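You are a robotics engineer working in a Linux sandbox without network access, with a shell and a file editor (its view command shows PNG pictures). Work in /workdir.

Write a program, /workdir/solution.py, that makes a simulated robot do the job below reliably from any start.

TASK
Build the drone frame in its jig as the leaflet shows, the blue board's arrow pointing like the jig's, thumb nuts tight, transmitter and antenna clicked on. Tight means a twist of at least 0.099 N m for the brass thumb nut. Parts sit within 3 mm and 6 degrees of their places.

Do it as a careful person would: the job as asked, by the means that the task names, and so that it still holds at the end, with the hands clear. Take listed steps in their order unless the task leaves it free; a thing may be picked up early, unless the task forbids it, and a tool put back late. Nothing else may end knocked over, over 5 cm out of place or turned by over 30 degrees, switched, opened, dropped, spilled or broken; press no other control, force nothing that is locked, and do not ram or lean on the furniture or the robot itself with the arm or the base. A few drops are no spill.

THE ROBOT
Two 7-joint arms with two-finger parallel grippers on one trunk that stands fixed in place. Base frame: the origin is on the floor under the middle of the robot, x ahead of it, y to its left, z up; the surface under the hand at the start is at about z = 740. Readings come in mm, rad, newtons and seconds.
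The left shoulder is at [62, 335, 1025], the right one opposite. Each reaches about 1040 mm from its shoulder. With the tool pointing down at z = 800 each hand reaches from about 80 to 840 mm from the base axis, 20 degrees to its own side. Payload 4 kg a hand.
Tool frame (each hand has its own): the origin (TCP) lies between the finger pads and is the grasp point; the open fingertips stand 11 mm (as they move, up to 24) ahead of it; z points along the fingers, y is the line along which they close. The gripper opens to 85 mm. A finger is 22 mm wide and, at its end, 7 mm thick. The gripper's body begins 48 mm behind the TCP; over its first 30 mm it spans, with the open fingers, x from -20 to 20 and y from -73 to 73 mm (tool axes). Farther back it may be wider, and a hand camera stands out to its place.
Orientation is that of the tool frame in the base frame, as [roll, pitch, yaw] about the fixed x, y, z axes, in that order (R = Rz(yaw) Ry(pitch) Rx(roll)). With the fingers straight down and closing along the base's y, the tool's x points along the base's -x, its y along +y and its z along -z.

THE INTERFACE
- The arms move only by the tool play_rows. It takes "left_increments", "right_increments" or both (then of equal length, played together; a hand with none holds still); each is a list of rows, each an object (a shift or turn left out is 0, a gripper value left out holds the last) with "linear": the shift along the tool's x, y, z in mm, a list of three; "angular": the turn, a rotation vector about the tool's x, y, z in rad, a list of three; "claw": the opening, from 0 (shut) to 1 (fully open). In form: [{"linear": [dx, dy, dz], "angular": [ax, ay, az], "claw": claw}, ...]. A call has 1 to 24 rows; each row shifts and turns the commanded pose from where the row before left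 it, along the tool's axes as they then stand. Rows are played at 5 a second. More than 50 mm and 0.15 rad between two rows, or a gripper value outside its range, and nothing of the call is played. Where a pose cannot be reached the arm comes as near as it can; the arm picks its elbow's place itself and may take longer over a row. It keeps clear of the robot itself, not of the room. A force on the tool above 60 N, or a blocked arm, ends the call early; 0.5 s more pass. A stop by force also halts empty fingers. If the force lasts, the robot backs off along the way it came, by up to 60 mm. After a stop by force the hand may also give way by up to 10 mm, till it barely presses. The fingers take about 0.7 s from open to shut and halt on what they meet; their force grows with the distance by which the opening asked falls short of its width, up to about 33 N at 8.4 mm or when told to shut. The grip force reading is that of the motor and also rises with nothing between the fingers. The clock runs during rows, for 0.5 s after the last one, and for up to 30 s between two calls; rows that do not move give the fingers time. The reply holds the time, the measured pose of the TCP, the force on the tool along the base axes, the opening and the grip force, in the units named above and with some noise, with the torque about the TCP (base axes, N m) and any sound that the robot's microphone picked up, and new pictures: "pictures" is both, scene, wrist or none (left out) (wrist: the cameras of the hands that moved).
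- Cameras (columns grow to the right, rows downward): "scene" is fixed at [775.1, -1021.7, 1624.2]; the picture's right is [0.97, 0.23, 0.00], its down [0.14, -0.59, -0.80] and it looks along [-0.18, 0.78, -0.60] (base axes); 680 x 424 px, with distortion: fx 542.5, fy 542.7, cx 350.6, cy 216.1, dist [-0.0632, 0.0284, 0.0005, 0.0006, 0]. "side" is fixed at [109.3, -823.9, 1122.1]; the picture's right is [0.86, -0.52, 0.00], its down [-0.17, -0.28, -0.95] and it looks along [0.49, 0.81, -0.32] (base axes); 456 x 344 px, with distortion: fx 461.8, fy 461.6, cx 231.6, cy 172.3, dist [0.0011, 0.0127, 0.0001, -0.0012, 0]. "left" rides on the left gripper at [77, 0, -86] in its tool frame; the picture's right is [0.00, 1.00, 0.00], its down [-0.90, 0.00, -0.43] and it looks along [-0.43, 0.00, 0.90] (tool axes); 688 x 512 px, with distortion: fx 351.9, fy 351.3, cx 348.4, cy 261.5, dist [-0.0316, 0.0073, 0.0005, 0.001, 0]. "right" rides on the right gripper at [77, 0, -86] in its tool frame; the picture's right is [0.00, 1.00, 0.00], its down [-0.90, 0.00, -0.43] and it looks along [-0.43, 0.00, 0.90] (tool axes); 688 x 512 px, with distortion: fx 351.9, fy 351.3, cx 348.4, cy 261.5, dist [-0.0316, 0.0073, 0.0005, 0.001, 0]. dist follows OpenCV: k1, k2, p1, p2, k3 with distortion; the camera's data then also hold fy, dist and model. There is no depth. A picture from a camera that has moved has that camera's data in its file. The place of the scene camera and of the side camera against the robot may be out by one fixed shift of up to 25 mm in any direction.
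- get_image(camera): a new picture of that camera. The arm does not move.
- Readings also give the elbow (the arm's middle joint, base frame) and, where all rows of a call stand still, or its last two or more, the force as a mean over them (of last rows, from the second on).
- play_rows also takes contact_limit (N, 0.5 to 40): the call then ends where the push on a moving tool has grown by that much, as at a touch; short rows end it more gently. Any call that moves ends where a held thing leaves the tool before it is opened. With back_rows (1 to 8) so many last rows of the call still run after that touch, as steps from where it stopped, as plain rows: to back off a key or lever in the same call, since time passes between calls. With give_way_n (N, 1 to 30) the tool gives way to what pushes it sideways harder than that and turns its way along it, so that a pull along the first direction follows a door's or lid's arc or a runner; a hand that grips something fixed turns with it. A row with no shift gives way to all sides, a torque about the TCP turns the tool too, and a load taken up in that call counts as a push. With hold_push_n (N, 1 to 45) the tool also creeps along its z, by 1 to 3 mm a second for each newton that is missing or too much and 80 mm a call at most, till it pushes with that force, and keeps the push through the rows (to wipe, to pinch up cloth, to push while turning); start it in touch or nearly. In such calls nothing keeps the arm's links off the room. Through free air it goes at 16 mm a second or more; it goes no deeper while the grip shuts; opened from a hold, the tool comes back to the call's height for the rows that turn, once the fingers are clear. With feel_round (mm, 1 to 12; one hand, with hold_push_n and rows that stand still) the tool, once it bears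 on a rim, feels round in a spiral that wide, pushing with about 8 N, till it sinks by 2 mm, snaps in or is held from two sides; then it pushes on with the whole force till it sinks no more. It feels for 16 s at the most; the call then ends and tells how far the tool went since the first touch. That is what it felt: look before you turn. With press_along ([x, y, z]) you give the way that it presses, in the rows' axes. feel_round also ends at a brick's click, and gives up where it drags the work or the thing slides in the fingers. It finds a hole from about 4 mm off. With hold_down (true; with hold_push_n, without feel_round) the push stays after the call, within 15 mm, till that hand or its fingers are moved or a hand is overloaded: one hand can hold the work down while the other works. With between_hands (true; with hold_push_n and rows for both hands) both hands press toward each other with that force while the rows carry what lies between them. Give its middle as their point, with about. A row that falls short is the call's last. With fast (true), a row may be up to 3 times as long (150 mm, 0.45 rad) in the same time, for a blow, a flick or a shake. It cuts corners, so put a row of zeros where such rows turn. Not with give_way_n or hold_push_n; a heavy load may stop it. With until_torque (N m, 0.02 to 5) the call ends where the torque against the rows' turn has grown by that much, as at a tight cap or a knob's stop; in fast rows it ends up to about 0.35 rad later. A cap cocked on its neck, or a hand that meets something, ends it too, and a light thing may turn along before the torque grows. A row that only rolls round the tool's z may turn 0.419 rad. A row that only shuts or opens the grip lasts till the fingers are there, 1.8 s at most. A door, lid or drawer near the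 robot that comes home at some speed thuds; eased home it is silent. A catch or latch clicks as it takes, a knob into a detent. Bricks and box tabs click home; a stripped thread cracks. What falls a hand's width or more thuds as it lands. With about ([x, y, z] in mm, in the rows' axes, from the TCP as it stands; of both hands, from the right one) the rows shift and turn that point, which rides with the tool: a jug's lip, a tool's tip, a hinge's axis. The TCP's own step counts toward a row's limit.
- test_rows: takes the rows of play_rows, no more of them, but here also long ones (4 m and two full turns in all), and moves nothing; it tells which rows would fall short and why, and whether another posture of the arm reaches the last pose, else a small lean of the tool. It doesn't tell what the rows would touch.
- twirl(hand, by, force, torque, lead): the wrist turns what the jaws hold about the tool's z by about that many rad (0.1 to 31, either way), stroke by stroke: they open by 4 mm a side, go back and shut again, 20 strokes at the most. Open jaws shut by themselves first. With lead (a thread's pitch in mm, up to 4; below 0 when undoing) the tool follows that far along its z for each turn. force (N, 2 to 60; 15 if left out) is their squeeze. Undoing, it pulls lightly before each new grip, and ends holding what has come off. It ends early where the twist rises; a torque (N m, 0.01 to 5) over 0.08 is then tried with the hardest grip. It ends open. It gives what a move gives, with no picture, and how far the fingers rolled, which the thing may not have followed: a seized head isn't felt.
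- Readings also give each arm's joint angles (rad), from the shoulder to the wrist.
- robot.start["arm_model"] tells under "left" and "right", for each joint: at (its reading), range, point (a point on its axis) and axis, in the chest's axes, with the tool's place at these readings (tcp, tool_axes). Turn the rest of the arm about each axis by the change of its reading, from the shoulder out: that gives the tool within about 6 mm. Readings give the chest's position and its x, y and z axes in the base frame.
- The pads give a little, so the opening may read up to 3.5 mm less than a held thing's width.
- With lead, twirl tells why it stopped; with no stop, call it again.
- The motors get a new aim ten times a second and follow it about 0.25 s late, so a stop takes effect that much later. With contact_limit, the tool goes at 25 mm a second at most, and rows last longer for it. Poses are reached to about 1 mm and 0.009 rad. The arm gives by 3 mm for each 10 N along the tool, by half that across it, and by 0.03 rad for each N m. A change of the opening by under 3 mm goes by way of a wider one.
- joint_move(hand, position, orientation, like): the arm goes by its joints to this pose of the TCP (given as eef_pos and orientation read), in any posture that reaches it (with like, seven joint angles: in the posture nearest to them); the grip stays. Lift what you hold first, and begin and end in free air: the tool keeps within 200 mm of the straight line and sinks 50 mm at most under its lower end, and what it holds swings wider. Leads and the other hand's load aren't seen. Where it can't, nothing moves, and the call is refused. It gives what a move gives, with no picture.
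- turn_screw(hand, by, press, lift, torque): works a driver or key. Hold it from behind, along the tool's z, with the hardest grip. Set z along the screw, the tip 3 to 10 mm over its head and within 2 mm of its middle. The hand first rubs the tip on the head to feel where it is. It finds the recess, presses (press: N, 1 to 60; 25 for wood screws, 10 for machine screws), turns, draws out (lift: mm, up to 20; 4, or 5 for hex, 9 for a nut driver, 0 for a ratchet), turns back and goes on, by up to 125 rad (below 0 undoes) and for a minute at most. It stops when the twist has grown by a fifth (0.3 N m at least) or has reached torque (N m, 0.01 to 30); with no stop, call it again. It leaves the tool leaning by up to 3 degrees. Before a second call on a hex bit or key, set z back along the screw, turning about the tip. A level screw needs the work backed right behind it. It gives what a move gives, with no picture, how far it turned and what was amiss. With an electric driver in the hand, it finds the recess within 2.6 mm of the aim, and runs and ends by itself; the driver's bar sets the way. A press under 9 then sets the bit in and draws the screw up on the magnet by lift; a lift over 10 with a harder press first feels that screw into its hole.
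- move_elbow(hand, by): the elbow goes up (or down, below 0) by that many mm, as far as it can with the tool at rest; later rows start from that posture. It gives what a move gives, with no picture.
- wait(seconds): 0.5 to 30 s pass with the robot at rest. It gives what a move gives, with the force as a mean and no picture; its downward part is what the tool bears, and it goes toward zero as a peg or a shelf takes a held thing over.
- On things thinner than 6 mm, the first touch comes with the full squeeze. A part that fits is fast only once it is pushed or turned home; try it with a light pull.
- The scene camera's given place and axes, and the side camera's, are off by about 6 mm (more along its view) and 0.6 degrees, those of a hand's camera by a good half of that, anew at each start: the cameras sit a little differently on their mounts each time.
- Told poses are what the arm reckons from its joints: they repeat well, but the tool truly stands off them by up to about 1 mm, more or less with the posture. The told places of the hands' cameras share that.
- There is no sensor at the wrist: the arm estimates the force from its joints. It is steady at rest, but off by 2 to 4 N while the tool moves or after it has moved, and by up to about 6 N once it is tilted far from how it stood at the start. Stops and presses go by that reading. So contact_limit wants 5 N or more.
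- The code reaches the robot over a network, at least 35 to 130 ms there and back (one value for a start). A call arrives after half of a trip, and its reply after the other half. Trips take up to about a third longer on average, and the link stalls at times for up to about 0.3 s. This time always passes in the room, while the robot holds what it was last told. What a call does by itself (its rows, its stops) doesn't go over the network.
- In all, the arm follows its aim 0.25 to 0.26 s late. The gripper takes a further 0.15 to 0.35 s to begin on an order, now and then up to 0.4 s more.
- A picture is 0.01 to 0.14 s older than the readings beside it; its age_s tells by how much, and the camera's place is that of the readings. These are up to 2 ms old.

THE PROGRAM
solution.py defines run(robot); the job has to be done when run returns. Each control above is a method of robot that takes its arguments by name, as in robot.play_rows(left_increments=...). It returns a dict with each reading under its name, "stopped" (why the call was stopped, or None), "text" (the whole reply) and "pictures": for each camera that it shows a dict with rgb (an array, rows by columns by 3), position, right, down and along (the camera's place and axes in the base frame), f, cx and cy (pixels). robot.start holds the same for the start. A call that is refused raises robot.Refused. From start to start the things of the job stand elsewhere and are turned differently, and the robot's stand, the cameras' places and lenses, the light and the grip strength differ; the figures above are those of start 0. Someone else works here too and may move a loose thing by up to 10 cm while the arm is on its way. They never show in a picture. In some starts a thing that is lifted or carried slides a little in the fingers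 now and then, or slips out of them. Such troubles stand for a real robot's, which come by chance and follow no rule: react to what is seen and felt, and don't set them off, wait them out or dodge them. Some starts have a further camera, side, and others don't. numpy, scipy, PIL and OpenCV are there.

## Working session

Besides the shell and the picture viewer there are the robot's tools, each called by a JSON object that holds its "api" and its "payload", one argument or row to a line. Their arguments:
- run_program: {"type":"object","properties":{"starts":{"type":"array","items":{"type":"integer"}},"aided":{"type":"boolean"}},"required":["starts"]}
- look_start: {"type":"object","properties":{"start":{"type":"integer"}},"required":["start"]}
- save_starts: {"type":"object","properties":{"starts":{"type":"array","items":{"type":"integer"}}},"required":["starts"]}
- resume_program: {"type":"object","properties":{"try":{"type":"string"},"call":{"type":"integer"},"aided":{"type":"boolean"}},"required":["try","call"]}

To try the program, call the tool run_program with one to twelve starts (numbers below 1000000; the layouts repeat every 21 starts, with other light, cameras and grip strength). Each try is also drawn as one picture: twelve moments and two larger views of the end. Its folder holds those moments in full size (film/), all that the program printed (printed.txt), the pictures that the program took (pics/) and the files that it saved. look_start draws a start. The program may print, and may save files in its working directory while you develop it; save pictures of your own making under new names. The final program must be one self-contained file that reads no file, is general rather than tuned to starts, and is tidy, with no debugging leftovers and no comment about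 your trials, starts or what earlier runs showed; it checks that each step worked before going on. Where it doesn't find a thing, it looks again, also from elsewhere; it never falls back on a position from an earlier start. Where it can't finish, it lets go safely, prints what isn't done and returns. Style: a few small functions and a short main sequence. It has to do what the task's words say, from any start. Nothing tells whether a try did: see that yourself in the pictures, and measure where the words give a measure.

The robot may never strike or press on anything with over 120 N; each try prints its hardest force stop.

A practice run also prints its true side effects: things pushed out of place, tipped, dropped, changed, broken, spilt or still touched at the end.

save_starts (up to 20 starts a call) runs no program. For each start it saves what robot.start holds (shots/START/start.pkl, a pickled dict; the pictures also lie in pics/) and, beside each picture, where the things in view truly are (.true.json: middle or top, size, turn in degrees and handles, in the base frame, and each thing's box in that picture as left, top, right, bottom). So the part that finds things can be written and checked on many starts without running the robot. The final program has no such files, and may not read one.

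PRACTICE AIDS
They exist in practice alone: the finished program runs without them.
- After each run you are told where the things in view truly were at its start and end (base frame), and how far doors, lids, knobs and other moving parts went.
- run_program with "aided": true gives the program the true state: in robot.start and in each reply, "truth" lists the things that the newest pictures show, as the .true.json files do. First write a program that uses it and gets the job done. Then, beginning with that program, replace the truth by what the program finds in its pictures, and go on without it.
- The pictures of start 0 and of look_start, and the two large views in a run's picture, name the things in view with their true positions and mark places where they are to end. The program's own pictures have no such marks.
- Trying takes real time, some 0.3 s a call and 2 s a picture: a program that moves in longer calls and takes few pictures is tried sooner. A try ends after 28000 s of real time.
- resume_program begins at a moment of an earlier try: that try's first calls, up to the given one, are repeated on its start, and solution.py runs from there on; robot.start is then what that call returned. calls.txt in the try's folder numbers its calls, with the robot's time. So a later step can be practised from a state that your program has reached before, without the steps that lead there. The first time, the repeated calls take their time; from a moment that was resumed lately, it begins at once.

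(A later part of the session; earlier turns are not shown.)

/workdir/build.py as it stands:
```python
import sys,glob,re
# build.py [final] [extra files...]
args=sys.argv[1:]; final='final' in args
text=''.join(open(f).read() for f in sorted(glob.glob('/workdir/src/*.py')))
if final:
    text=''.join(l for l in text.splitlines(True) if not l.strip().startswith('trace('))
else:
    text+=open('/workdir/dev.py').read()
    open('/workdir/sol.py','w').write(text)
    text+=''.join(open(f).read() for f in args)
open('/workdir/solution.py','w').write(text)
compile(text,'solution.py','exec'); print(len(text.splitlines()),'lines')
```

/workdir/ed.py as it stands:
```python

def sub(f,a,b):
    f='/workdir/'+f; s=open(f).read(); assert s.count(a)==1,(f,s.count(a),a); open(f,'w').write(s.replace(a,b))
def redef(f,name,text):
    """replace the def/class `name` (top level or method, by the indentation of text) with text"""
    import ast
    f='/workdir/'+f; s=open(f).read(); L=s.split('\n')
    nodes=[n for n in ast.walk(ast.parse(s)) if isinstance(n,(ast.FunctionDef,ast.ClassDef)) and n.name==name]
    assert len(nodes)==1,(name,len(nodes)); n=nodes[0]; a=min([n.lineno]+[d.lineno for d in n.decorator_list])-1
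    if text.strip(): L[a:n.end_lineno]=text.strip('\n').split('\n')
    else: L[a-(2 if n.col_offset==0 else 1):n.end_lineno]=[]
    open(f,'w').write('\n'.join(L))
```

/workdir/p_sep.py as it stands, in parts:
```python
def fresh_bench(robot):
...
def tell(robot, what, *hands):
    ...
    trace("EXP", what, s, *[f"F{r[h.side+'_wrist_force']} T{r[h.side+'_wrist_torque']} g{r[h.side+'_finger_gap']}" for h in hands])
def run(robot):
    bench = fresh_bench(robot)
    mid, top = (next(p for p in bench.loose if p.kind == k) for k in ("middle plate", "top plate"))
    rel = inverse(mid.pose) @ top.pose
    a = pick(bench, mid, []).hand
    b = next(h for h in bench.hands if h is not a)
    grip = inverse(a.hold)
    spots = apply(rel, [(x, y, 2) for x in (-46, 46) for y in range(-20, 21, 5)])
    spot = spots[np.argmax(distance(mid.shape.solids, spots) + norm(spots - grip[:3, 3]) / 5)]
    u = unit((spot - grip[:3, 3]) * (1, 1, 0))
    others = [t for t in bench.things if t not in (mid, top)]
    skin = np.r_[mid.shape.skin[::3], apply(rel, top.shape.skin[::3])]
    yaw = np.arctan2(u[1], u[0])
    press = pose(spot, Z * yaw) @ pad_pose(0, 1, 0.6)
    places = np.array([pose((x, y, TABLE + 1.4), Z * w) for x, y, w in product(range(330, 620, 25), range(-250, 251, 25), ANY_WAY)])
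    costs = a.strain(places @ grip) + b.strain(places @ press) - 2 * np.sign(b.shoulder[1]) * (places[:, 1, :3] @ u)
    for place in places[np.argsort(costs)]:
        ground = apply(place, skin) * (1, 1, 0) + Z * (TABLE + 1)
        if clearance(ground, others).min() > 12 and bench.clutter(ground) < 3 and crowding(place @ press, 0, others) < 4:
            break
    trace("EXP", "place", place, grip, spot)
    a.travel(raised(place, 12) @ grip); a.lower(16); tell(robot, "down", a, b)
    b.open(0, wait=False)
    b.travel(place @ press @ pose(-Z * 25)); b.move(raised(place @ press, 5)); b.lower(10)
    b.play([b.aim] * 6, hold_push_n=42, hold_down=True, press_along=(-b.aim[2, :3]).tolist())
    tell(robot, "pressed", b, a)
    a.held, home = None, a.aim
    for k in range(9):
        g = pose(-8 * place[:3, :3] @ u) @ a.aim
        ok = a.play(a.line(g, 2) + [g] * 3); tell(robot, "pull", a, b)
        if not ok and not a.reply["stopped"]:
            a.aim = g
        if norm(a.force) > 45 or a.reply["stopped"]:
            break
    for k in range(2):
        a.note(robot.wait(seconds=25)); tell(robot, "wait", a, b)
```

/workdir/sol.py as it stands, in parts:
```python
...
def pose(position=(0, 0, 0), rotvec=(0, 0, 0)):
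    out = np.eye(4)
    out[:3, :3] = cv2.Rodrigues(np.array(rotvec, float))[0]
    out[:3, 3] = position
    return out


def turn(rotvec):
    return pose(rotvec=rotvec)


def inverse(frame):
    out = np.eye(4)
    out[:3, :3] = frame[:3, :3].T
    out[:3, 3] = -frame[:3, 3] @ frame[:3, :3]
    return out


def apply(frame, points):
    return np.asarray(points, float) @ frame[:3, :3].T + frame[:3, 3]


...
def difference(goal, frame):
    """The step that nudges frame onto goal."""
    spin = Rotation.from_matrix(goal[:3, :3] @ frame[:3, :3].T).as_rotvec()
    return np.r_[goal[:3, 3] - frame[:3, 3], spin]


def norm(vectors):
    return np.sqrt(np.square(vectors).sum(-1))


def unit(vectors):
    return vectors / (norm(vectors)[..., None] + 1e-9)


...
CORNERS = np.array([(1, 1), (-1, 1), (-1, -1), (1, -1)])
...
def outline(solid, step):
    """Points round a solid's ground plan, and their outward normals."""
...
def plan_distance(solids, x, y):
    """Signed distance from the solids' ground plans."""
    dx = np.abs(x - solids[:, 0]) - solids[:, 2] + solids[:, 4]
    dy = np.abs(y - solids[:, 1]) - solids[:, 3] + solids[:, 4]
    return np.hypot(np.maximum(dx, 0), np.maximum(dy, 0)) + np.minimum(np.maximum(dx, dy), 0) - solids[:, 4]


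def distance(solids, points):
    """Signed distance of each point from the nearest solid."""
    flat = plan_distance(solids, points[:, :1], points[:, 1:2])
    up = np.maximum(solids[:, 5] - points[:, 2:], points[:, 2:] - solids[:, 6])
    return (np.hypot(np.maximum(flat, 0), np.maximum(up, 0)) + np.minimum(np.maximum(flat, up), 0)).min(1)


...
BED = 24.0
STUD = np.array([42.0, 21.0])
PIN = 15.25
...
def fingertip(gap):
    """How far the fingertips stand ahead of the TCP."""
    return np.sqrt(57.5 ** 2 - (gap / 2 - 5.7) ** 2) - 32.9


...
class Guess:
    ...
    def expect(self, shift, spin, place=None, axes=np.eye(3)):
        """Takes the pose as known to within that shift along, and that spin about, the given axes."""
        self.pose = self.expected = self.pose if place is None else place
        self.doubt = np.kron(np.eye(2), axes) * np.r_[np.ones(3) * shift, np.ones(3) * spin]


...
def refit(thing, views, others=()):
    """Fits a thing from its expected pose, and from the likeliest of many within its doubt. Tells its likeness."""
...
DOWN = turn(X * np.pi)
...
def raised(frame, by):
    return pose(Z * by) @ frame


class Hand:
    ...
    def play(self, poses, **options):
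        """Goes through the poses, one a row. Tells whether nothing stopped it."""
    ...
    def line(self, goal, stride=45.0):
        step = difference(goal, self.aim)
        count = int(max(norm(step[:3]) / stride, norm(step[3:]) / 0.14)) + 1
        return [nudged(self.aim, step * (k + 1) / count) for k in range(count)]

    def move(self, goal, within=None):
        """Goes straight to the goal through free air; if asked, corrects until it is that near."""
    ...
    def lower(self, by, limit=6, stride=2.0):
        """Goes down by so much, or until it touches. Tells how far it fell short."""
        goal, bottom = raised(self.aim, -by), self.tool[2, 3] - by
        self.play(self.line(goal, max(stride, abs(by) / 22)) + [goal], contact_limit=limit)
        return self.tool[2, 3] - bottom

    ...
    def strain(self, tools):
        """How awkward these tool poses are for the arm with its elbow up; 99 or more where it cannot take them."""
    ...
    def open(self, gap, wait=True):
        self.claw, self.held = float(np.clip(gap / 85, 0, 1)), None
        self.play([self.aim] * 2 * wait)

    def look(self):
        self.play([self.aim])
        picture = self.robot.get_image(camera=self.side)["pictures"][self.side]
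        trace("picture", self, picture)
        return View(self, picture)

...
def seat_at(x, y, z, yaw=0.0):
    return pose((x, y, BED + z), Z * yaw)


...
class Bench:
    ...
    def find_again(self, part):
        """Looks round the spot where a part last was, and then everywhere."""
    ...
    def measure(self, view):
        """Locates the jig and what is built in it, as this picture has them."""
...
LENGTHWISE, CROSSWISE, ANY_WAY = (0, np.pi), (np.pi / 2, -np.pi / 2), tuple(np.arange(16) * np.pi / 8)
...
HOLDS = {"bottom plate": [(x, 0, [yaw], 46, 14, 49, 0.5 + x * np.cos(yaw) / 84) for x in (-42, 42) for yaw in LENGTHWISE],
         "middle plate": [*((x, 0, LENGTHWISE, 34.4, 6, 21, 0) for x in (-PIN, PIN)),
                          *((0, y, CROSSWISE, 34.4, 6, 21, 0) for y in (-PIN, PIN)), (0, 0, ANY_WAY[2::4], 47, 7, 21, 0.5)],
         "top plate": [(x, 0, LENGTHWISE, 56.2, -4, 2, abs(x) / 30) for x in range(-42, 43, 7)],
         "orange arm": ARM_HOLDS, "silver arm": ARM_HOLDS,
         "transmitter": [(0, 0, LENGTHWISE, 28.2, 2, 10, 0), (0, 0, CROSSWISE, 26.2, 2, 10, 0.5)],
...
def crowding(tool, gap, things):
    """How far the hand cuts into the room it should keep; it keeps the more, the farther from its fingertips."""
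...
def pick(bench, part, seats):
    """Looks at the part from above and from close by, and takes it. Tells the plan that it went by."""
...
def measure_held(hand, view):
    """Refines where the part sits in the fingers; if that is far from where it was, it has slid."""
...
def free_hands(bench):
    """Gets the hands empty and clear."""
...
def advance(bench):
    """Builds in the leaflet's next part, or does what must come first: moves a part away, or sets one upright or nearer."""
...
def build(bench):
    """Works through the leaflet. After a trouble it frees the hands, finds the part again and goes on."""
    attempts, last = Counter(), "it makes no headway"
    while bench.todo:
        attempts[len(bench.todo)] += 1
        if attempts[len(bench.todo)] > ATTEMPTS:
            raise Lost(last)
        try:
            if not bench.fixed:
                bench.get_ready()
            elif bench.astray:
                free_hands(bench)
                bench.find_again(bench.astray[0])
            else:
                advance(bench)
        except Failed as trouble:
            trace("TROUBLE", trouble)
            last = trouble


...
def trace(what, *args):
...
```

```bash
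cd /workdir && for s in 157 166; do echo == $s; grep -E "EXP|stopped" runs/020_start$s/log.txt | sed -E 's/ q\[[^]]*\]//; s/, /,/g; s/\.0([],])/\1/g' | cut -c1-210; done; V=2 W=120 ./lg 020_start157 40 | grep '\. l' | tail -10
```

```text
== 157
   24.8 EXP place [480.00 225.00 741.40 y22.5 t0,0] [0.00 15.77 29.50 y90.0 l-0,-0] [-12.67,-90.17,2.13]
   33.7    . l 10 {'contact_limit': 6} [473.90 239.50 781.00 y112.3 l0.1,-0] e(-0.16 0.05 14.10 0.16 -0.20 -0.12) g34.1 F[-1.2,-0.2,0.1] stopped in row 5 (left hand): the force on the tool changed by as much as
   33.7 EXP down rel [-27,-42,-11] yaw 84 tilt 1,1 foot 751,749 F[-1.2,-0.2,0.1] T[0.11,-0.27,0.03] g34.1 F[0.1,-1.1,-0.8] T[0.09,0,0] g85.2
   42.6 EXP pressed rel [-27,-41,-15] yaw 83 tilt 7,5 foot 746,739 F[-8.5,-10.1,42.3] T[0.03,0.49,0.34] g0.0 F[3.3,3.6,-1.2] T[0.1,-0.27,0.29] g34.1
   44.6 EXP pull rel [-28,-40,-15] yaw 83 tilt 7,6 foot 747,739 F[5.4,-4,-3.5] T[0.13,-0.15,0.43] g34.1 F[-9.4,-5.6,39.9] T[0.32,0.07,0.03] g0.0
   46.6 EXP pull rel [-26,-41,-15] yaw 84 tilt 7,6 foot 747,739 F[6.2,-9.7,-2.7] T[-0.07,-0.34,0.33] g34.1 F[-7,-1.1,40.5] T[0.62,0.02,-0.04] g0.0
   48.7 EXP pull rel [-27,-41,-16] yaw 84 tilt 8,6 foot 747,740 F[7.2,-15,-2.9] T[-0.18,-0.29,0.31] g34.1 F[-6,3.5,40.6] T[0.67,0.04,-0.06] g0.0
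   50.7 EXP pull rel [-27,-40,-16] yaw 83 tilt 8,6 foot 747,740 F[8.9,-20.5,-2.3] T[-0.11,-0.43,0.15] g34.1 F[-4.9,9.2,40.1] T[1.04,0.18,0.01] g0.0
   52.7 EXP pull rel [-27,-41,-16] yaw 83 tilt 8,7 foot 747,740 F[11.5,-25.8,-3.3] T[-0.39,-0.12,0.05] g34.1 F[-5.9,13.7,40.5] T[1.06,0.24,-0.06] g0.0
   54.7 EXP pull rel [-27,-41,-16] yaw 83 tilt 8,6 foot 747,740 F[9.3,-26.7,-1.1] T[-0.44,-0.48,0.01] g34.1 F[-6.4,17.1,39.9] T[1.04,0.05,-0.17] g0.0
   56.2    . l 7  [458.00 290.80 780.50 y112.1 l-0.3,0.1] e(-0.76 -2.62 -0.50 -0.48 0.12 -0.17) g0.0 F[-0.8,0.4,0.4] stopped in row 5 (left hand): the held thing left the tool; the commanded pose is now the mea
   56.2 EXP pull rel [-27,-40,-15] yaw 83 tilt 8,6 foot 746,739 F[-0.8,0.4,0.4] T[0.01,-0.25,0.04] g0.0 F[-3.9,7.3,41] T[0.69,0.36,-0.11] g0.0
   56.2 EXP wait rel [-28,-41,-15] yaw 83 tilt 8,5 foot 745,739 F[-0.2,0.4,0] T[-0.09,-0.17,0.07] g0.0 F[-1.4,1.1,43.4] T[0.39,0.1,-0.04] g0.0
   56.2 EXP wait rel [-28,-41,-15] yaw 82 tilt 8,5 foot 745,739 F[-0.6,1.2,-0.5] T[-0.21,-0.12,0.04] g0.0 F[0.3,-2.7,43.6] T[0.12,0.11,-0.05] g0.0
== 166
   26.8 EXP place [355.00 -100.00 741.40 y112.5 t0,0] [-0.00 -15.89 29.12 y90.0 l-0,-0] [-125.8,-27.06,1.75]
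   34.9    . l 10 {'contact_limit': 6} [369.70 -93.80 770.50 y-157.5 l-0.3,-0.1] e(0.43 -0.31 3.43 -0.30 -0.05 -0.00) g33.9 F[0,1.7,2.5] stopped in row 10 (left hand): the force on the tool changed by as much a
   34.9 EXP down rel [-81,-7,-10] yaw 47 tilt 1,1 foot 740,740 F[0,1.7,2.5] T[-0.26,0.07,0.01] g33.9 F[0.8,-0.6,0.6] T[0.12,-0.01,-0.12] g85.0
   41.8    . r 7 {'contact_limit': 6} [429.50 -209.00 767.90 y-62.8 l30.6,15.7] e(-0.38 0.76 3.49 0.02 -0.06 -0.31) g0.0 F[-1.2,1.2,1.7] stopped in row 7 (right hand): the force on the tool changed by as much a
   43.5 EXP pressed rel [-80,-6,-12] yaw 46 tilt 1,0 foot 741,740 F[-8.2,-2.1,42] T[-0.19,-0.1,0.14] g0.0 F[1.5,0.9,2] T[0.12,0,0.23] g33.9
   45.6 EXP pull rel [-79,-8,-12] yaw 47 tilt 1,0 foot 741,740 F[6.9,-7.8,-2] T[0.14,0.11,0.24] g34.3 F[-7.4,1.2,41.1] T[0.1,-0.15,0.12] g0.0
   47.6 EXP pull rel [-81,-7,-12] yaw 46 tilt 1,0 foot 741,740 F[9.6,-14.8,-3.7] T[0.13,0.01,0.17] g34.3 F[-9.2,7,41.2] T[0.33,-0.2,-0.11] g0.0
   49.6 EXP pull rel [-80,-7,-12] yaw 46 tilt 1,0 foot 741,740 F[12.8,-18.8,-6.3] T[0.07,0.06,0.36] g34.3 F[-9.4,11.3,40.4] T[0.65,-0.03,0.02] g0.0
   51.7 EXP pull rel [-80,-7,-13] yaw 46 tilt 2,0 foot 741,740 F[12.5,-22.1,-6.2] T[0.29,0.08,0.32] g34.3 F[-8.5,12.3,39.8] T[0.63,-0.14,-0.14] g0.0
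   53.7 EXP pull rel [-81,-7,-13] yaw 46 tilt 2,0 foot 741,740 F[11.6,-19.9,-5.2] T[0.11,0.07,0.12] g34.3 F[-7.2,14,39.4] T[0.6,-0.04,-0.06] g0.0
   55.8 EXP pull rel [-80,-6,-13] yaw 45 tilt 2,1 foot 741,740 F[10.9,-20.8,-5.9] T[0.1,-0.1,-0.18] g34.3 F[-7.4,15.3,36.8] T[0.65,-0.08,-0.05] g0.0
   57.8 EXP pull rel [-81,-7,-13] yaw 44 tilt 2,1 foot 741,740 F[13.8,-23.9,-7.4] T[0.29,0.18,-0.11] g34.3 F[-9.2,18.1,33.4] T[0.75,-0.09,-0.06] g0.0
   59.8 EXP pull rel [-81,-7,-11] yaw 45 tilt 2,2 foot 742,740 F[-1,-0.9,-0.2] T[0.28,-0.24,0.09] g33.9 F[-11.4,15.4,37.1] T[0.3,-0.01,0.05] g0.0
   61.9 EXP pull rel [-82,-6,-11] yaw 44 tilt 2,2 foot 742,740 F[-0.6,-0.4,0.9] T[0.31,-0.24,-0.08] g33.9 F[-11.4,15.5,37.5] T[0.27,-0.01,0.04] g0.0
   61.9 EXP wait rel [-81,-6,-11] yaw 44 tilt 2,2 foot 743,740 F[-0.5,0.2,0.6] T[0.17,-0.01,0.18] g33.9 F[-11.8,15.3,37.6] T[0.31,-0.1,0.03] g0.0
   61.9 EXP wait rel [-81,-6,-11] yaw 44 tilt 2,2 foot 743,740 F[-0.6,0.3,-0.2] T[0.13,-0.13,0.18] g33.9 F[-11.8,15.2,37.6] T[0.29,-0.05,0.01] g0.0
44.6 . l 7 [473.90 244.20 781.50 y112.9 l-0.5,-0.2] e(2.16 -3.00 0.50 -0.61 -0.18 0.63) g34.1 F[5.4, -4.0, -3.5]
46.6 . l 7 [472.30 248.50 781.80 y112.5 l-0.9,-0.3] e(2.72 -6.40 0.80 -1.00 -0.28 0.17) g34.1 F[6.2, -9.7, -2.7]
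48.7 . l 7 [470.10 252.20 782.70 y112.1 l-1.1,-0.4] e(2.69 -10.41 1.70 -1.29 -0.33 -0.17) g34.1 F[7.2, -15.0, -2.9]
50.7 . l 7 [468.80 256.40 782.80 y111.7 l-1.5,-0.5] e(3.55 -13.91 1.80 -1.66 -0.47 -0.63) g34.1 F[8.9, -20.5, -2.3]
52.7 . l 7 [466.50 261.00 783.40 y111.3 l-1.9,-0.6] e(3.41 -17.01 2.40 -2.04 -0.62 -0.98) g34.1 F[11.5, -25.8, -3.3]
54.7 . l 7 [464.10 267.80 783.40 y111.2 l-2.1,-0.6] e(3.17 -17.91 2.40 -2.19 -0.55 -1.09) g34.1 F[9.3, -26.7, -1.1]
56.2 . l 7 [458.00 290.80 780.50 y112.1 l-0.3,0.1] e(-0.76 -2.62 -0.50 -0.48 0.12 -0.17) g0.0 F[-0.8, 0.4, 0.4] stopped 
```

```bash
cd /workdir && ls runs/020_start157/film runs/020_start157/pics | head -50; python - <<'E'
import cv2
im=cv2.imread('/workdir/runs/020_start157/film.png'); cv2.imwrite('/workdir/view/a.png',im[600:])
E
```

```text
runs/020_start157/film:
00_0s.png
01_14s.png
02_25s.png
03_30s.png
04_41s.png
05_45s.png
06_49s.png
07_53s.png
08_56s.png
09_82s.png
10_107s.png
11_107s.png

runs/020_start157/pics:
000_left.json
000_left.png
000_right.json
000_right.png
000_scene.json
000_scene.png
000_side.json
000_side.png
008_left.json
008_left.png
011_left.json
011_left.png
024_scene.json
024_scene.png
030_scene.json
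030_scene.png
032_scene.json
032_scene.png
034_scene.json
034_scene.png
036_scene.json
036_scene.png
038_scene.json
038_scene.png
040_scene.json
040_scene.png
042_scene.json
042_scene.png
044_scene.json
044_scene.png
047_scene.json
047_scene.png
050_scene.json
050_scene.png
```

View /workdir/view/a.png

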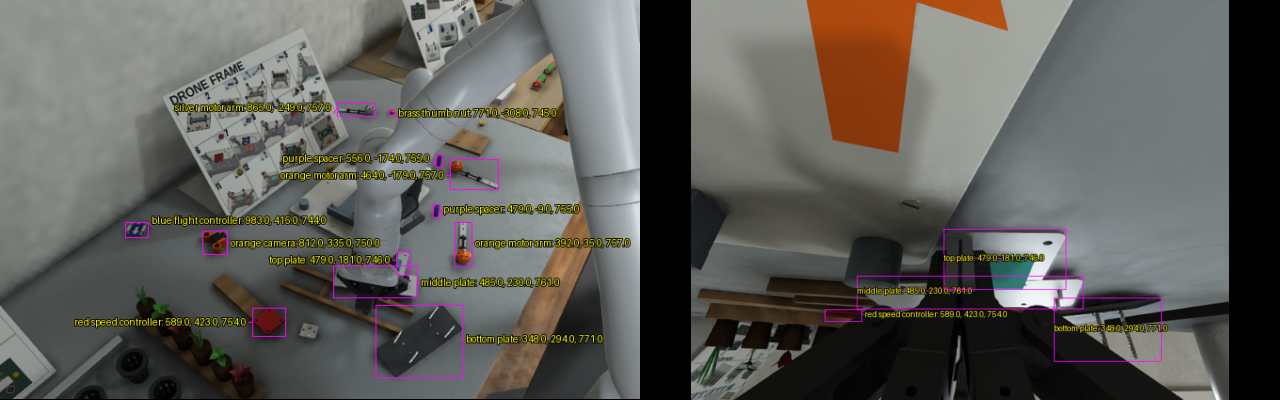

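```bash
cd /workdir
python - <<'E'
s=open('p_sep.py').read()
s=s[:s.index('def run(robot)')]
s+='''def run(robot):
    bench = fresh_bench(robot)
    while not bench.built:
        advance(bench)
    mid, top = (next(p for p in bench.loose if p.kind == k) for k in ("middle plate", "top plate"))
    rel = inverse(mid.pose) @ top.pose
    studs = np.c_[CORNERS * STUD, [BED + 9] * 4]
    seats = [seat_at(*2 * STUD * shift, 7, yaw) @ inverse(rel) for shift in ((1, 0), (-1, 0), (0, 1), (0, -1)) for yaw in LENGTHWISE]
    room = [distance(mid.shape.solids, apply(inverse(seat), studs)).min() for seat in seats]
    seats = [seat for seat, r in zip(seats, room) if r > max(room) - 0.5]
    pad = apply(rel, np.c_[outline(top.shape.solids[1], 3)[0], np.zeros(len(outline(top.shape.solids[1], 3)[0]))])
    def travel(u):
        for d in range(0, 200, 2):
            if plan_distance(mid.shape.solids[:1], *(apply(inverse(seats[0]), studs) - d * u).T[:2]).min() < 3:
                return 999
            if plan_distance(mid.shape.solids[:1], *(pad - d * u).T[:2]).min() > 1:
                return d
    u = min((X, -X, Y, -Y), key=travel); far = travel(u)
    side = np.cross(Z, u); side = side * np.sign(side @ rel[:3, 3])
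    HOLDS["middle plate"] = [(*(PIN * side[:2]), LENGTHWISE if u[1] else CROSSWISE, 34.4, 5, 21, 0)]
    global DETOUR
    DETOUR = 30
    plan = pick(bench, mid, seats)
    a = plan.hand; b = next(h for h in bench.hands if h is not a)
    hook = plan.seat @ rel
    trace("EXP", "hook", hook, u, far, max(room))
    a.travel(raised(bench.frame @ plan.seat, 53) @ inverse(a.hold))
    for attempt in range(4):
        for count in range(3):
            view = a.look(); top.pose = mid.pose @ rel; bench.measure(view); measure_held(a, view)
            top.expect((1, 1, 0.3), (0.003, 0.003, 0.02), mid.pose @ rel); s = refit(top, [view], [mid]); rel = inverse(mid.pose) @ top.pose
            goal = raised(bench.frame @ hook, 45.5)
            trace("EXP", "off", difference(goal, top.pose), s, rel)
            a.move(goal @ inverse(a.hold @ rel), within=0.25)
        short = a.lower(45)
        tell(robot, f"lowered {short:.1f}", a)
        if short < 3:
            break
        a.move(raised(a.aim, 50 - short))
    else:
        return
    away = -hook[:3, 3] * (1, 1, 0)
    if not away[0]:
        away = away + X * 84 * np.sign(-(inverse(bench.frame) @ a.tool)[0, 3])
    spot = apply(bench.frame, (65 * np.sign(away[0]), 10 * np.sign(round(away[1])), BED + 3))
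    out = spot - a.tool[:3, 3]
    presses = [pose(spot, 0.35 * unit(np.cross(Z, out))) @ turn(Z * w) @ DOWN @ pose(-Z * (fingertip(0) + 3)) for w in ANY_WAY]
    press = min(presses, key=lambda t: b.strain(t) + 2 * crowding(t, 0, bench.built) - t[:3, 0] @ unit(out))
    b.open(0, wait=False); b.travel(raised(press, 10)); b.lower(16)
    b.play([b.aim] * 5, hold_push_n=25, hold_down=True, press_along=(-b.aim[2, :3]).tolist())
    tell(robot, "pressed", b, a)
    way, home = mid.pose[:3, :3] @ u * (1, 1, 0), a.aim
    for k in range(16):
        g = pose(8 * way) @ a.aim
        ok = a.play(a.line(g, 2) + [g] * 2); tell(robot, f"pull {8*k+8} went {norm(difference(a.tool, home)[:3]):.0f}", a, b)
        if not a.reply["stopped"]:
            a.aim = g
        if norm(a.force) > 50 or a.reply["stopped"] or norm(difference(a.tool, home)[:3]) > far + 15:
            break
    p = robot.get_image(camera=a.side)["pictures"][a.side]; trace("picture", a, p)
'''
open('p_sep.py','w').write(s)
E
python build.py p_sep.py
```

```text
1638 lines
```

{"api": "run_program", "payload": {
  "starts": [149,154,165,157],
  "aided": true
}}

```text
start 149: the program crashed; ended at 26 s after 17 calls; force stops 0; side effects: none; picture: runs/021_start149/film.png
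truly, at the start (base frame, mm): bottom plate middle [452.0, 237.0, 770.0], turned 2.0 degrees; middle plate middle [677.0, 336.0, 764.0], turned -163.0 degrees; top plate middle [722.0, 372.0, 754.0], turned -91.0 degrees; orange motor arm middle [606.0, -320.0, 757.0], turned -180.0 degrees; orange motor arm middle [463.0, 103.0, 757.0], turned 91.0 degrees; silver motor arm middle [611.0, -119.0, 757.0], turned -94.0 degrees; silver motor arm middle [788.0, -167.0, 757.0], turned -6.0 degrees; purple spacer middle [526.0, -270.0, 755.0], turned 9.0 degrees; purple spacer middle [616.0, -232.0, 763.0], turned -147.0 degrees; purple spacer middle [336.0, -163.0, 755.0], turned 170.0 degrees; purple spacer middle [669.0, -55.0, 755.0], turned 61.0 degrees; red speed controller middle [460.0, 493.0, 754.0], turned -89.0 degrees; blue flight controller middle [722.0, 474.0, 744.0], turned -157.0 degrees; orange camera middle [371.0, 389.0, 750.0], turned 101.0 degrees; brass thumb nut middle [445.0, -26.0, 745.0], turned -102.0 degrees; brass thumb nut middle [421.0, -86.0, 745.0], turned 153.0 degrees
truly, at the end (base frame, mm): bottom plate middle [452.0, 237.0, 770.0], turned 2.0 degrees; middle plate middle [677.0, 336.0, 764.0], turned -163.0 degrees; top plate middle [722.0, 372.0, 754.0], turned -91.0 degrees; orange motor arm middle [606.0, -320.0, 757.0], turned -180.0 degrees; orange motor arm middle [463.0, 103.0, 757.0], turned 91.0 degrees; silver motor arm middle [611.0, -119.0, 757.0], turned -94.0 degrees; silver motor arm middle [788.0, -167.0, 757.0], turned -6.0 degrees; purple spacer middle [526.0, -270.0, 755.0], turned 9.0 degrees; purple spacer middle [616.0, -232.0, 763.0], turned -147.0 degrees; purple spacer middle [336.0, -163.0, 755.0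], turned 170.0 degrees; purple spacer middle [669.0, -55.0, 755.0], turned 61.0 degrees; red speed controller middle [460.0, 493.0, 754.0], turned -89.0 degrees; blue flight controller middle [722.0, 474.0, 744.0], turned -157.0 degrees; orange camera middle [371.0, 389.0, 750.0], turned 101.0 degrees; brass thumb nut middle [445.0, -26.0, 745.0], turned -102.0 degrees; brass thumb nut middle [421.0, -86.0, 745.0], turned 153.0 degrees
Traceback (most recent call last):
  File "solution.py", line 1582, in run
    advance(bench)
    ~~~~~~~^^^^^^^
  File "solution.py", line 1452, in advance
    plan = pick(bench, part, [] if part is not wanted else ways_round(kind, seat) if guided is None else [guided])
  File "solution.py", line 1289, in pick
    grasp(hand, part, plan.grip)
    ~~~~~^^^^^^^^^^^^^^^^^^^^^^^
  File "solution.py", line 1304, in grasp
    raise Failed(f"the fingers do not get round the {part.kind}")
<run_path>.Failed: the fingers do not get round the transmitter

start 154: the program crashed; ended at 107 s after 83 calls; force stops 0; side effects: fr mid is still touched; picture: runs/021_start154/film.png
truly, at the start (base frame, mm): bottom plate middle [455.0, 236.0, 765.0], turned 84.0 degrees; middle plate middle [724.0, 339.0, 764.0], turned -18.0 degrees; top plate middle [764.0, 332.0, 754.0], turned -103.0 degrees; orange motor arm middle [352.0, -297.0, 757.0], turned 54.0 degrees; orange motor arm middle [653.0, -112.0, 757.0], turned -45.0 degrees; silver motor arm middle [694.0, -377.0, 757.0], turned 20.0 degrees; silver motor arm middle [426.0, -1.0, 757.0], turned 141.0 degrees; purple spacer middle [720.0, -304.0, 763.0], turned 3.0 degrees; purple spacer middle [582.0, -339.0, 755.0], turned -134.0 degrees; purple spacer middle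 [496.0, -131.0, 755.0], turned 89.0 degrees; purple spacer middle [447.0, -213.0, 755.0], turned 162.0 degrees; red speed controller middle [523.0, 498.0, 754.0], turned -113.0 degrees; blue flight controller middle [722.0, 233.0, 749.0], turned -165.0 degrees; orange camera middle [838.0, 484.0, 750.0], turned -7.0 degrees; brass thumb nut middle [488.0, -340.0, 745.0], turned 120.0 degrees; brass thumb nut middle [733.0, -215.0, 747.0], turned 43.0 degrees
truly, at the end (base frame, mm): bottom plate middle [638.0, 100.0, 789.0], turned 90.0 degrees; middle plate middle [598.0, 14.0, 783.0], turned -5.0 degrees; top plate middle [638.0, 15.0, 773.0], turned -90.0 degrees; orange motor arm middle [352.0, -297.0, 757.0], turned 54.0 degrees; orange motor arm middle [653.0, -112.0, 757.0], turned -45.0 degrees; silver motor arm middle [694.0, -377.0, 757.0], turned 20.0 degrees; silver motor arm middle [426.0, -1.0, 757.0], turned 141.0 degrees; purple spacer middle [720.0, -304.0, 763.0], turned 3.0 degrees; purple spacer middle [582.0, -339.0, 755.0], turned -134.0 degrees; purple spacer middle [496.0, -131.0, 755.0], turned 89.0 degrees; purple spacer middle [447.0, -213.0, 755.0], turned 162.0 degrees; red speed controller middle [523.0, 498.0, 754.0], turned -113.0 degrees; blue flight controller middle [471.0, 50.0, 744.0], turned 180.0 degrees; orange camera middle [838.0, 484.0, 750.0], turned -7.0 degrees; brass thumb nut middle [488.0, -340.0, 745.0], turned 120.0 degrees; brass thumb nut middle [733.0, -215.0, 747.0], turned 43.0 degrees
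Traceback (most recent call last):
  File "solution.py", line 1627, in run
    b.open(0, wait=False); b.travel(raised(press, 10)); b.lower(16)
                           ~~~~~~~~^^^^^^^^^^^^^^^^^^^
  File "solution.py", line 870, in travel
    raise Failed(f"the {self.side} arm does not get there")
<run_path>.Failed: the right arm does not get there

start 165: the program crashed; ended at 21 s after 10 calls; force stops 0; side effects: none; picture: runs/021_start165/film.png
truly, at the start (base frame, mm): bottom plate middle [495.0, 96.0, 765.0], turned -91.0 degrees; middle plate middle [761.0, 112.0, 765.0], turned 98.0 degrees; top plate middle [747.0, 156.0, 754.0], turned -94.0 degrees; orange motor arm middle [412.0, -66.0, 757.0], turned 6.0 degrees; orange motor arm middle [668.0, -297.0, 757.0], turned -86.0 degrees; silver motor arm middle [580.0, -286.0, 757.0], turned -51.0 degrees; silver motor arm middle [772.0, -297.0, 757.0], turned -78.0 degrees; purple spacer middle [448.0, -416.0, 755.0], turned -151.0 degrees; purple spacer middle [769.0, -475.0, 763.0], turned 117.0 degrees; purple spacer middle [712.0, -360.0, 755.0], turned -108.0 degrees; purple spacer middle [508.0, -276.0, 755.0], turned -84.0 degrees; red speed controller middle [496.0, 365.0, 754.0], turned -102.0 degrees; blue flight controller middle [461.0, 259.0, 744.0], turned -36.0 degrees; orange camera middle [833.0, 299.0, 750.0], turned 106.0 degrees; brass thumb nut middle [582.0, -520.0, 745.0], turned 162.0 degrees; brass thumb nut middle [742.0, -168.0, 754.0], turned -154.0 degrees
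truly, at the end (base frame, mm): bottom plate middle [495.0, 96.0, 765.0], turned -91.0 degrees; middle plate middle [761.0, 112.0, 765.0], turned 98.0 degrees; top plate middle [747.0, 156.0, 754.0], turned -94.0 degrees; orange motor arm middle [412.0, -66.0, 757.0], turned 6.0 degrees; orange motor arm middle [668.0, -297.0, 757.0], turned -86.0 degrees; silver motor arm middle [580.0, -286.0, 757.0], turned -51.0 degrees; silver motor arm middle [772.0, -297.0, 757.0], turned -78.0 degrees; purple spacer middle [448.0, -416.0, 755.0], turned -151.0 degrees; purple spacer middle [769.0, -475.0, 763.0], turned 117.0 degrees; purple spacer middle [712.0, -360.0, 755.0], turned -108.0 degrees; purple spacer middle [508.0, -276.0, 755.0], turned -84.0 degrees; red speed controller middle [496.0, 365.0, 754.0], turned -102.0 degrees; blue flight controller middle [461.0, 259.0, 744.0], turned -36.0 degrees; orange camera middle [833.0, 299.0, 750.0], turned 106.0 degrees; brass thumb nut middle [582.0, -520.0, 745.0], turned 162.0 degrees; brass thumb nut middle [742.0, -168.0, 754.0], turned -154.0 degrees
Traceback (most recent call last):
  File "solution.py", line 1582, in run
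    advance(bench)
    ~~~~~~~^^^^^^^
  File "solution.py", line 1452, in advance
    plan = pick(bench, part, [] if part is not wanted else ways_round(kind, seat) if guided is None else [guided])
  File "solution.py", line 1292, in pick
    locate(bench, part, views)
    ~~~~~~^^^^^^^^^^^^^^^^^^^^
  File "solution.py", line 1276, in locate
    raise Failed(f"the {part.kind} is not where it was")
<run_path>.Failed: the nut is not where it was

start 157: the program crashed; ended at 87 s after 66 calls; force stops 0; side effects: fr mid is still touched; picture: runs/021_start157/film.png
truly, at the start (base frame, mm): bottom plate middle [389.0, 275.0, 777.0], turned -158.0 degrees; middle plate middle [585.0, 260.0, 765.0], turned -164.0 degrees; top plate middle [599.0, 308.0, 754.0], turned -81.0 degrees; orange motor arm middle [392.0, 35.0, 757.0], turned 114.0 degrees; orange motor arm middle [464.0, -179.0, 757.0], turned 0.0 degrees; silver motor arm middle [692.0, -157.0, 757.0], turned -52.0 degrees; silver motor arm middle [865.0, -249.0, 757.0], turned -153.0 degrees; purple spacer middle [635.0, -292.0, 763.0], turned -154.0 degrees; purple spacer middle [556.0, -174.0, 755.0], turned 149.0 degrees; purple spacer middle [479.0, -9.0, 755.0], turned 59.0 degrees; purple spacer middle [731.0, -416.0, 755.0], turned 135.0 degrees; red speed controller middle [589.0, 423.0, 754.0], turned -98.0 degrees; blue flight controller middle [983.0, 415.0, 744.0], turned 124.0 degrees; orange camera middle [812.0, 335.0, 750.0], turned -102.0 degrees; brass thumb nut middle [618.0, -125.0, 745.0], turned 90.0 degrees; brass thumb nut middle [771.0, -308.0, 745.0], turned 44.0 degrees
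truly, at the end (base frame, mm): bottom plate middle [638.0, 50.0, 789.0], turned -90.0 degrees; middle plate middle [616.0, -79.0, 784.0], turned -173.0 degrees; top plate middle [638.0, -34.0, 773.0], turned -90.0 degrees; orange motor arm middle [392.0, 35.0, 757.0], turned 114.0 degrees; orange motor arm middle [464.0, -179.0, 757.0], turned 0.0 degrees; silver motor arm middle [692.0, -157.0, 757.0], turned -52.0 degrees; silver motor arm middle [865.0, -249.0, 757.0], turned -153.0 degrees; purple spacer middle [635.0, -292.0, 763.0], turned -154.0 degrees; purple spacer middle [556.0, -174.0, 755.0], turned 149.0 degrees; purple spacer middle [479.0, -9.0, 755.0], turned 59.0 degrees; purple spacer middle [731.0, -416.0, 755.0], turned 135.0 degrees; red speed controller middle [589.0, 423.0, 754.0], turned -98.0 degrees; blue flight controller middle [983.0, 415.0, 744.0], turned 124.0 degrees; orange camera middle [812.0, 335.0, 750.0], turned -102.0 degrees; brass thumb nut middle [618.0, -125.0, 745.0], turned 90.0 degrees; brass thumb nut middle [771.0, -308.0, 745.0], turned 44.0 degrees
Traceback (most recent call last):
  File "solution.py", line 1627, in run
    b.open(0, wait=False); b.travel(raised(press, 10)); b.lower(16)
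                           ~~~~~~~~^^^^^^^^^^^^^^^^^^^
  File "solution.py", line 870, in travel
    raise Failed(f"the {self.side} arm does not get there")
<run_path>.Failed: the right arm does not get there
```

```bash
cd /workdir && cat > ex <<'E'
#!/bin/bash
for d in runs/$1_start*; do echo == $d; grep -E "EXP|TROUBLE" $d/log.txt | sed -E 's/ q\[[^]]*\]//; s/, /,/g; s/\.0([],])/\1/g; s/EXP //; s/^ +//' | cut -c1-${W:-130}; done
E
chmod +x ex; ./ex 021
```

```text
== runs/021_start149
== runs/021_start154
76.3 hook [84.00 0.00 31.00 y0.0 t0,0] [-0,-1,-0] 52 17.32
81.3 off (-0.81 -0.10 -6.34 -0.62 -0.08 -0.48) 0.63 [39.69 5.74 -1.07 y-84.6 t0.4,0.1]
83.5 off (0.21 -0.03 0.05 -0.31 0.27 0.26) 0.68 [39.69 5.70 -1.12 y-84.8 t0.7,0.1]
91.1 off (-0.53 0.23 0.10 -0.32 0.23 -0.02) 0.68 [39.66 5.66 -1.16 y-84.8 t1,0.1]
103.2 lowered -0.8 rel [40,4,-10] yaw -85 tilt 1,0 foot 771,771 F[1.8,-1.3,2.7] T[0.13,0.32,0.11] g34.1
== runs/021_start157
62.1 hook [84.00 0.00 31.00 y-0.0 t0,-0] [0,1,0] 16 53.38
67.2 off (-0.75 -1.12 -7.01 0.42 0.04 -0.34) 0.55 [-27.46 -42.44 -0.62 y83.9 t-1.4,-0.8]
69.2 off (-0.35 -0.18 -0.90 -0.44 0.28 0.13) 0.59 [-27.67 -42.08 -0.29 y83.9 t-1.6,-0.7]
72.0 off (-0.35 0.05 -0.51 -0.24 -0.01 0.21) 0.63 [-27.74 -41.95 -0.21 y83.8 t-1.7,-0.6]
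84.0 lowered -0.6 rel [-27,-41,-11] yaw 83 tilt 2,1 foot 771,771 F[0,0.5,0.5] T[-0.03,-0.32,0.13] g34.1
== runs/021_start165
```

```bash
cd /workdir && for s in 154 157; do tail -4 runs/021_start$s/log.txt | cut -c1-420; tail -4 runs/021_start$s/calls.txt; done; V=1 W=150 ./lg 021_start149;  V=1 W=150 ./lg 021_start165
```

```text
   97.8    . l 1  [612.90 12.00 846.60 y-5.2 l-0.9,-0.2] e(-0.19 -1.01 0.48 -0.15 0.03 0.03) g34.1 F[0.7, -2.2, -0.1] q[0.6, 0.9, 0.1, 1.0, -0.1, 1.2, -0.4]  
  103.2    . l 24 {'contact_limit': 6} [613.30 12.50 800.80 y-5.2 l-0.9,-0.2] e(0.31 0.05 -0.58 -0.12 0.02 0.02) g34.1 F[1.8, -1.3, 2.7] q[0.6, 1.0, 0.1, 1.0, -0.1, 1.1, -0.4]  
  103.2 EXP lowered -0.8 rel [40.0, 4.0, -10.0] yaw -85 tilt 1,0 foot 771,771 F[1.8, -1.3, 2.7] T[0.13, 0.32, 0.11] g34.1
  106.7    . r 20  [581.60 -111.80 939.40 y-0.2 l-11.5,2.2] e(33.45 -191.61 137.04 8.30 -1.08 -0.23) g0.0 F[-2.2, 0.7, -1.5] q[0.5, 0.8, 0.1, 1.0, 0.1, 1.4, -0.5]  {'right hand out of reach, approached as far as the arm can': 'row 10 (row 10: the arm would meet the other arm; short by 31.0 mm and 0.017 rad)'}
80 97.8 s play_rows
81 103.2 s play_rows
82 103.3 s get_image
83 106.7 s play_rows
   78.7    . l 1  [630.90 -76.20 846.90 y6.7 l-1.1,-0.9] e(0.50 0.15 0.34 0.11 -0.12 0.11) g34.1 F[0.1, -0.5, -2.2] q[0.7, 1.1, 0.2, 0.6, -0.2, 1.4, -0.7]  
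   84.0    . l 24 {'contact_limit': 6} [631.40 -77.30 801.30 y6.7 l-1.1,-0.9] e(0.72 -1.03 -0.45 0.09 -0.10 0.09) g34.1 F[0.0, 0.5, 0.5] q[0.7, 1.2, 0.2, 0.6, -0.2, 1.3, -0.7]  
   84.0 EXP lowered -0.6 rel [-27.0, -41.0, -11.0] yaw 83 tilt 2,1 foot 771,771 F[0.0, 0.5, 0.5] T[-0.03, -0.32, 0.13] g34.1
   87.0    . r 19  [568.10 -195.30 939.30 y-0.2 l-9.8,0.1] e(-7.55 -259.25 136.74 10.27 -0.54 -0.13) g0.0 F[1.3, 0.0, -0.7] q[0.4, 0.6, 0.1, 1.3, 0.1, 1.2, -0.4]  {'right hand out of reach, approached as far as the arm can': 'row 8 (row 8: the arm would meet the other arm; short by 27.0 mm and 0.017 rad)'}
63 78.7 s play_rows
64 84.0 s play_rows
65 84.1 s get_image
66 87.0 s play_rows
0.0 STEP 0 bottom plate cpu 1
12.5 # picture 1
12.5 located <transmitter [650.92 214.89 749.54 y-34.1 t0.0,0.0]> 0.55 [0.55, 0.58]
16.1 # picture 2
16.1 located <transmitter [651.13 215.09 748.98 y-34.4 t0.0,0.0]> 0.64 [0.61, 0.64]
25.5 . l 5 {cl: 6} [652.00 216.30 781.20 y-34.6 l0.0,-0.1] g38.8 F[0.9, 0.9, -1.8] TOUCH3"}
0.0 STEP 0 bottom plate cpu 1
10.1 . r move_elbow {'by': 150} [467.40 -276.10 1075.50 y-179.9 l0.0,0.0] g85.2 F[0.1, 0.3, -1.0] {'right hand out of reach, approached as far as the 
17.7 # picture 1
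17.7 located <nut [672.21 -84.37 747.98 y69.1 t-0.0,-0.0]> 0.66 [0.68, 0.69, 0.31, 0.34]
20.6 # picture 2
20.6 located <nut [672.20 -84.36 747.98 y69.1 t-0.0,-0.0]> 0.01 [0.24, 0.26, 0.11, 0.14]
```

```bash
cd /workdir && python - <<'E'
import cv2,numpy as np
cv2.imwrite('/workdir/view/a.png',np.vstack([cv2.imread(f'/workdir/runs/021_start{s}/film.png')[600:] for s in (154,157)]))
E
```

```text
(no output)
```

View /workdir/view/a.png

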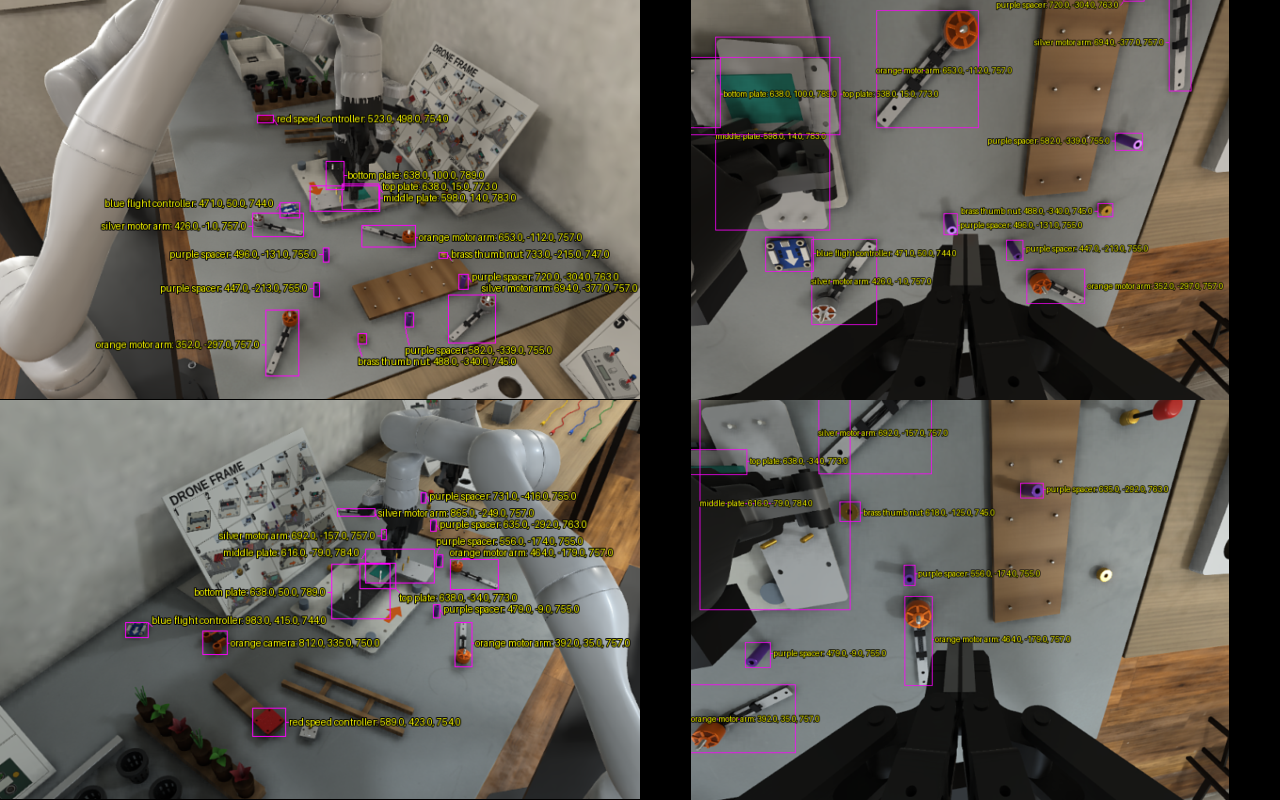

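```bash
cd /workdir && python - <<'E'
from ed import *
sub('p_sep.py','''        advance(bench)
''','''        try:
            if bench.astray:
                free_hands(bench); bench.find_again(bench.astray[0])
            advance(bench)
        except Failed as e:
            trace("TROUBLE", e)
''')
sub('p_sep.py','''    pad = apply(rel''','''    seats = [max(seats, key=lambda seat: (bench.frame @ seat @ rel)[1, 3])]
    pad = apply(rel''')
E
python build.py p_sep.py
```

```text
1644 lines
```

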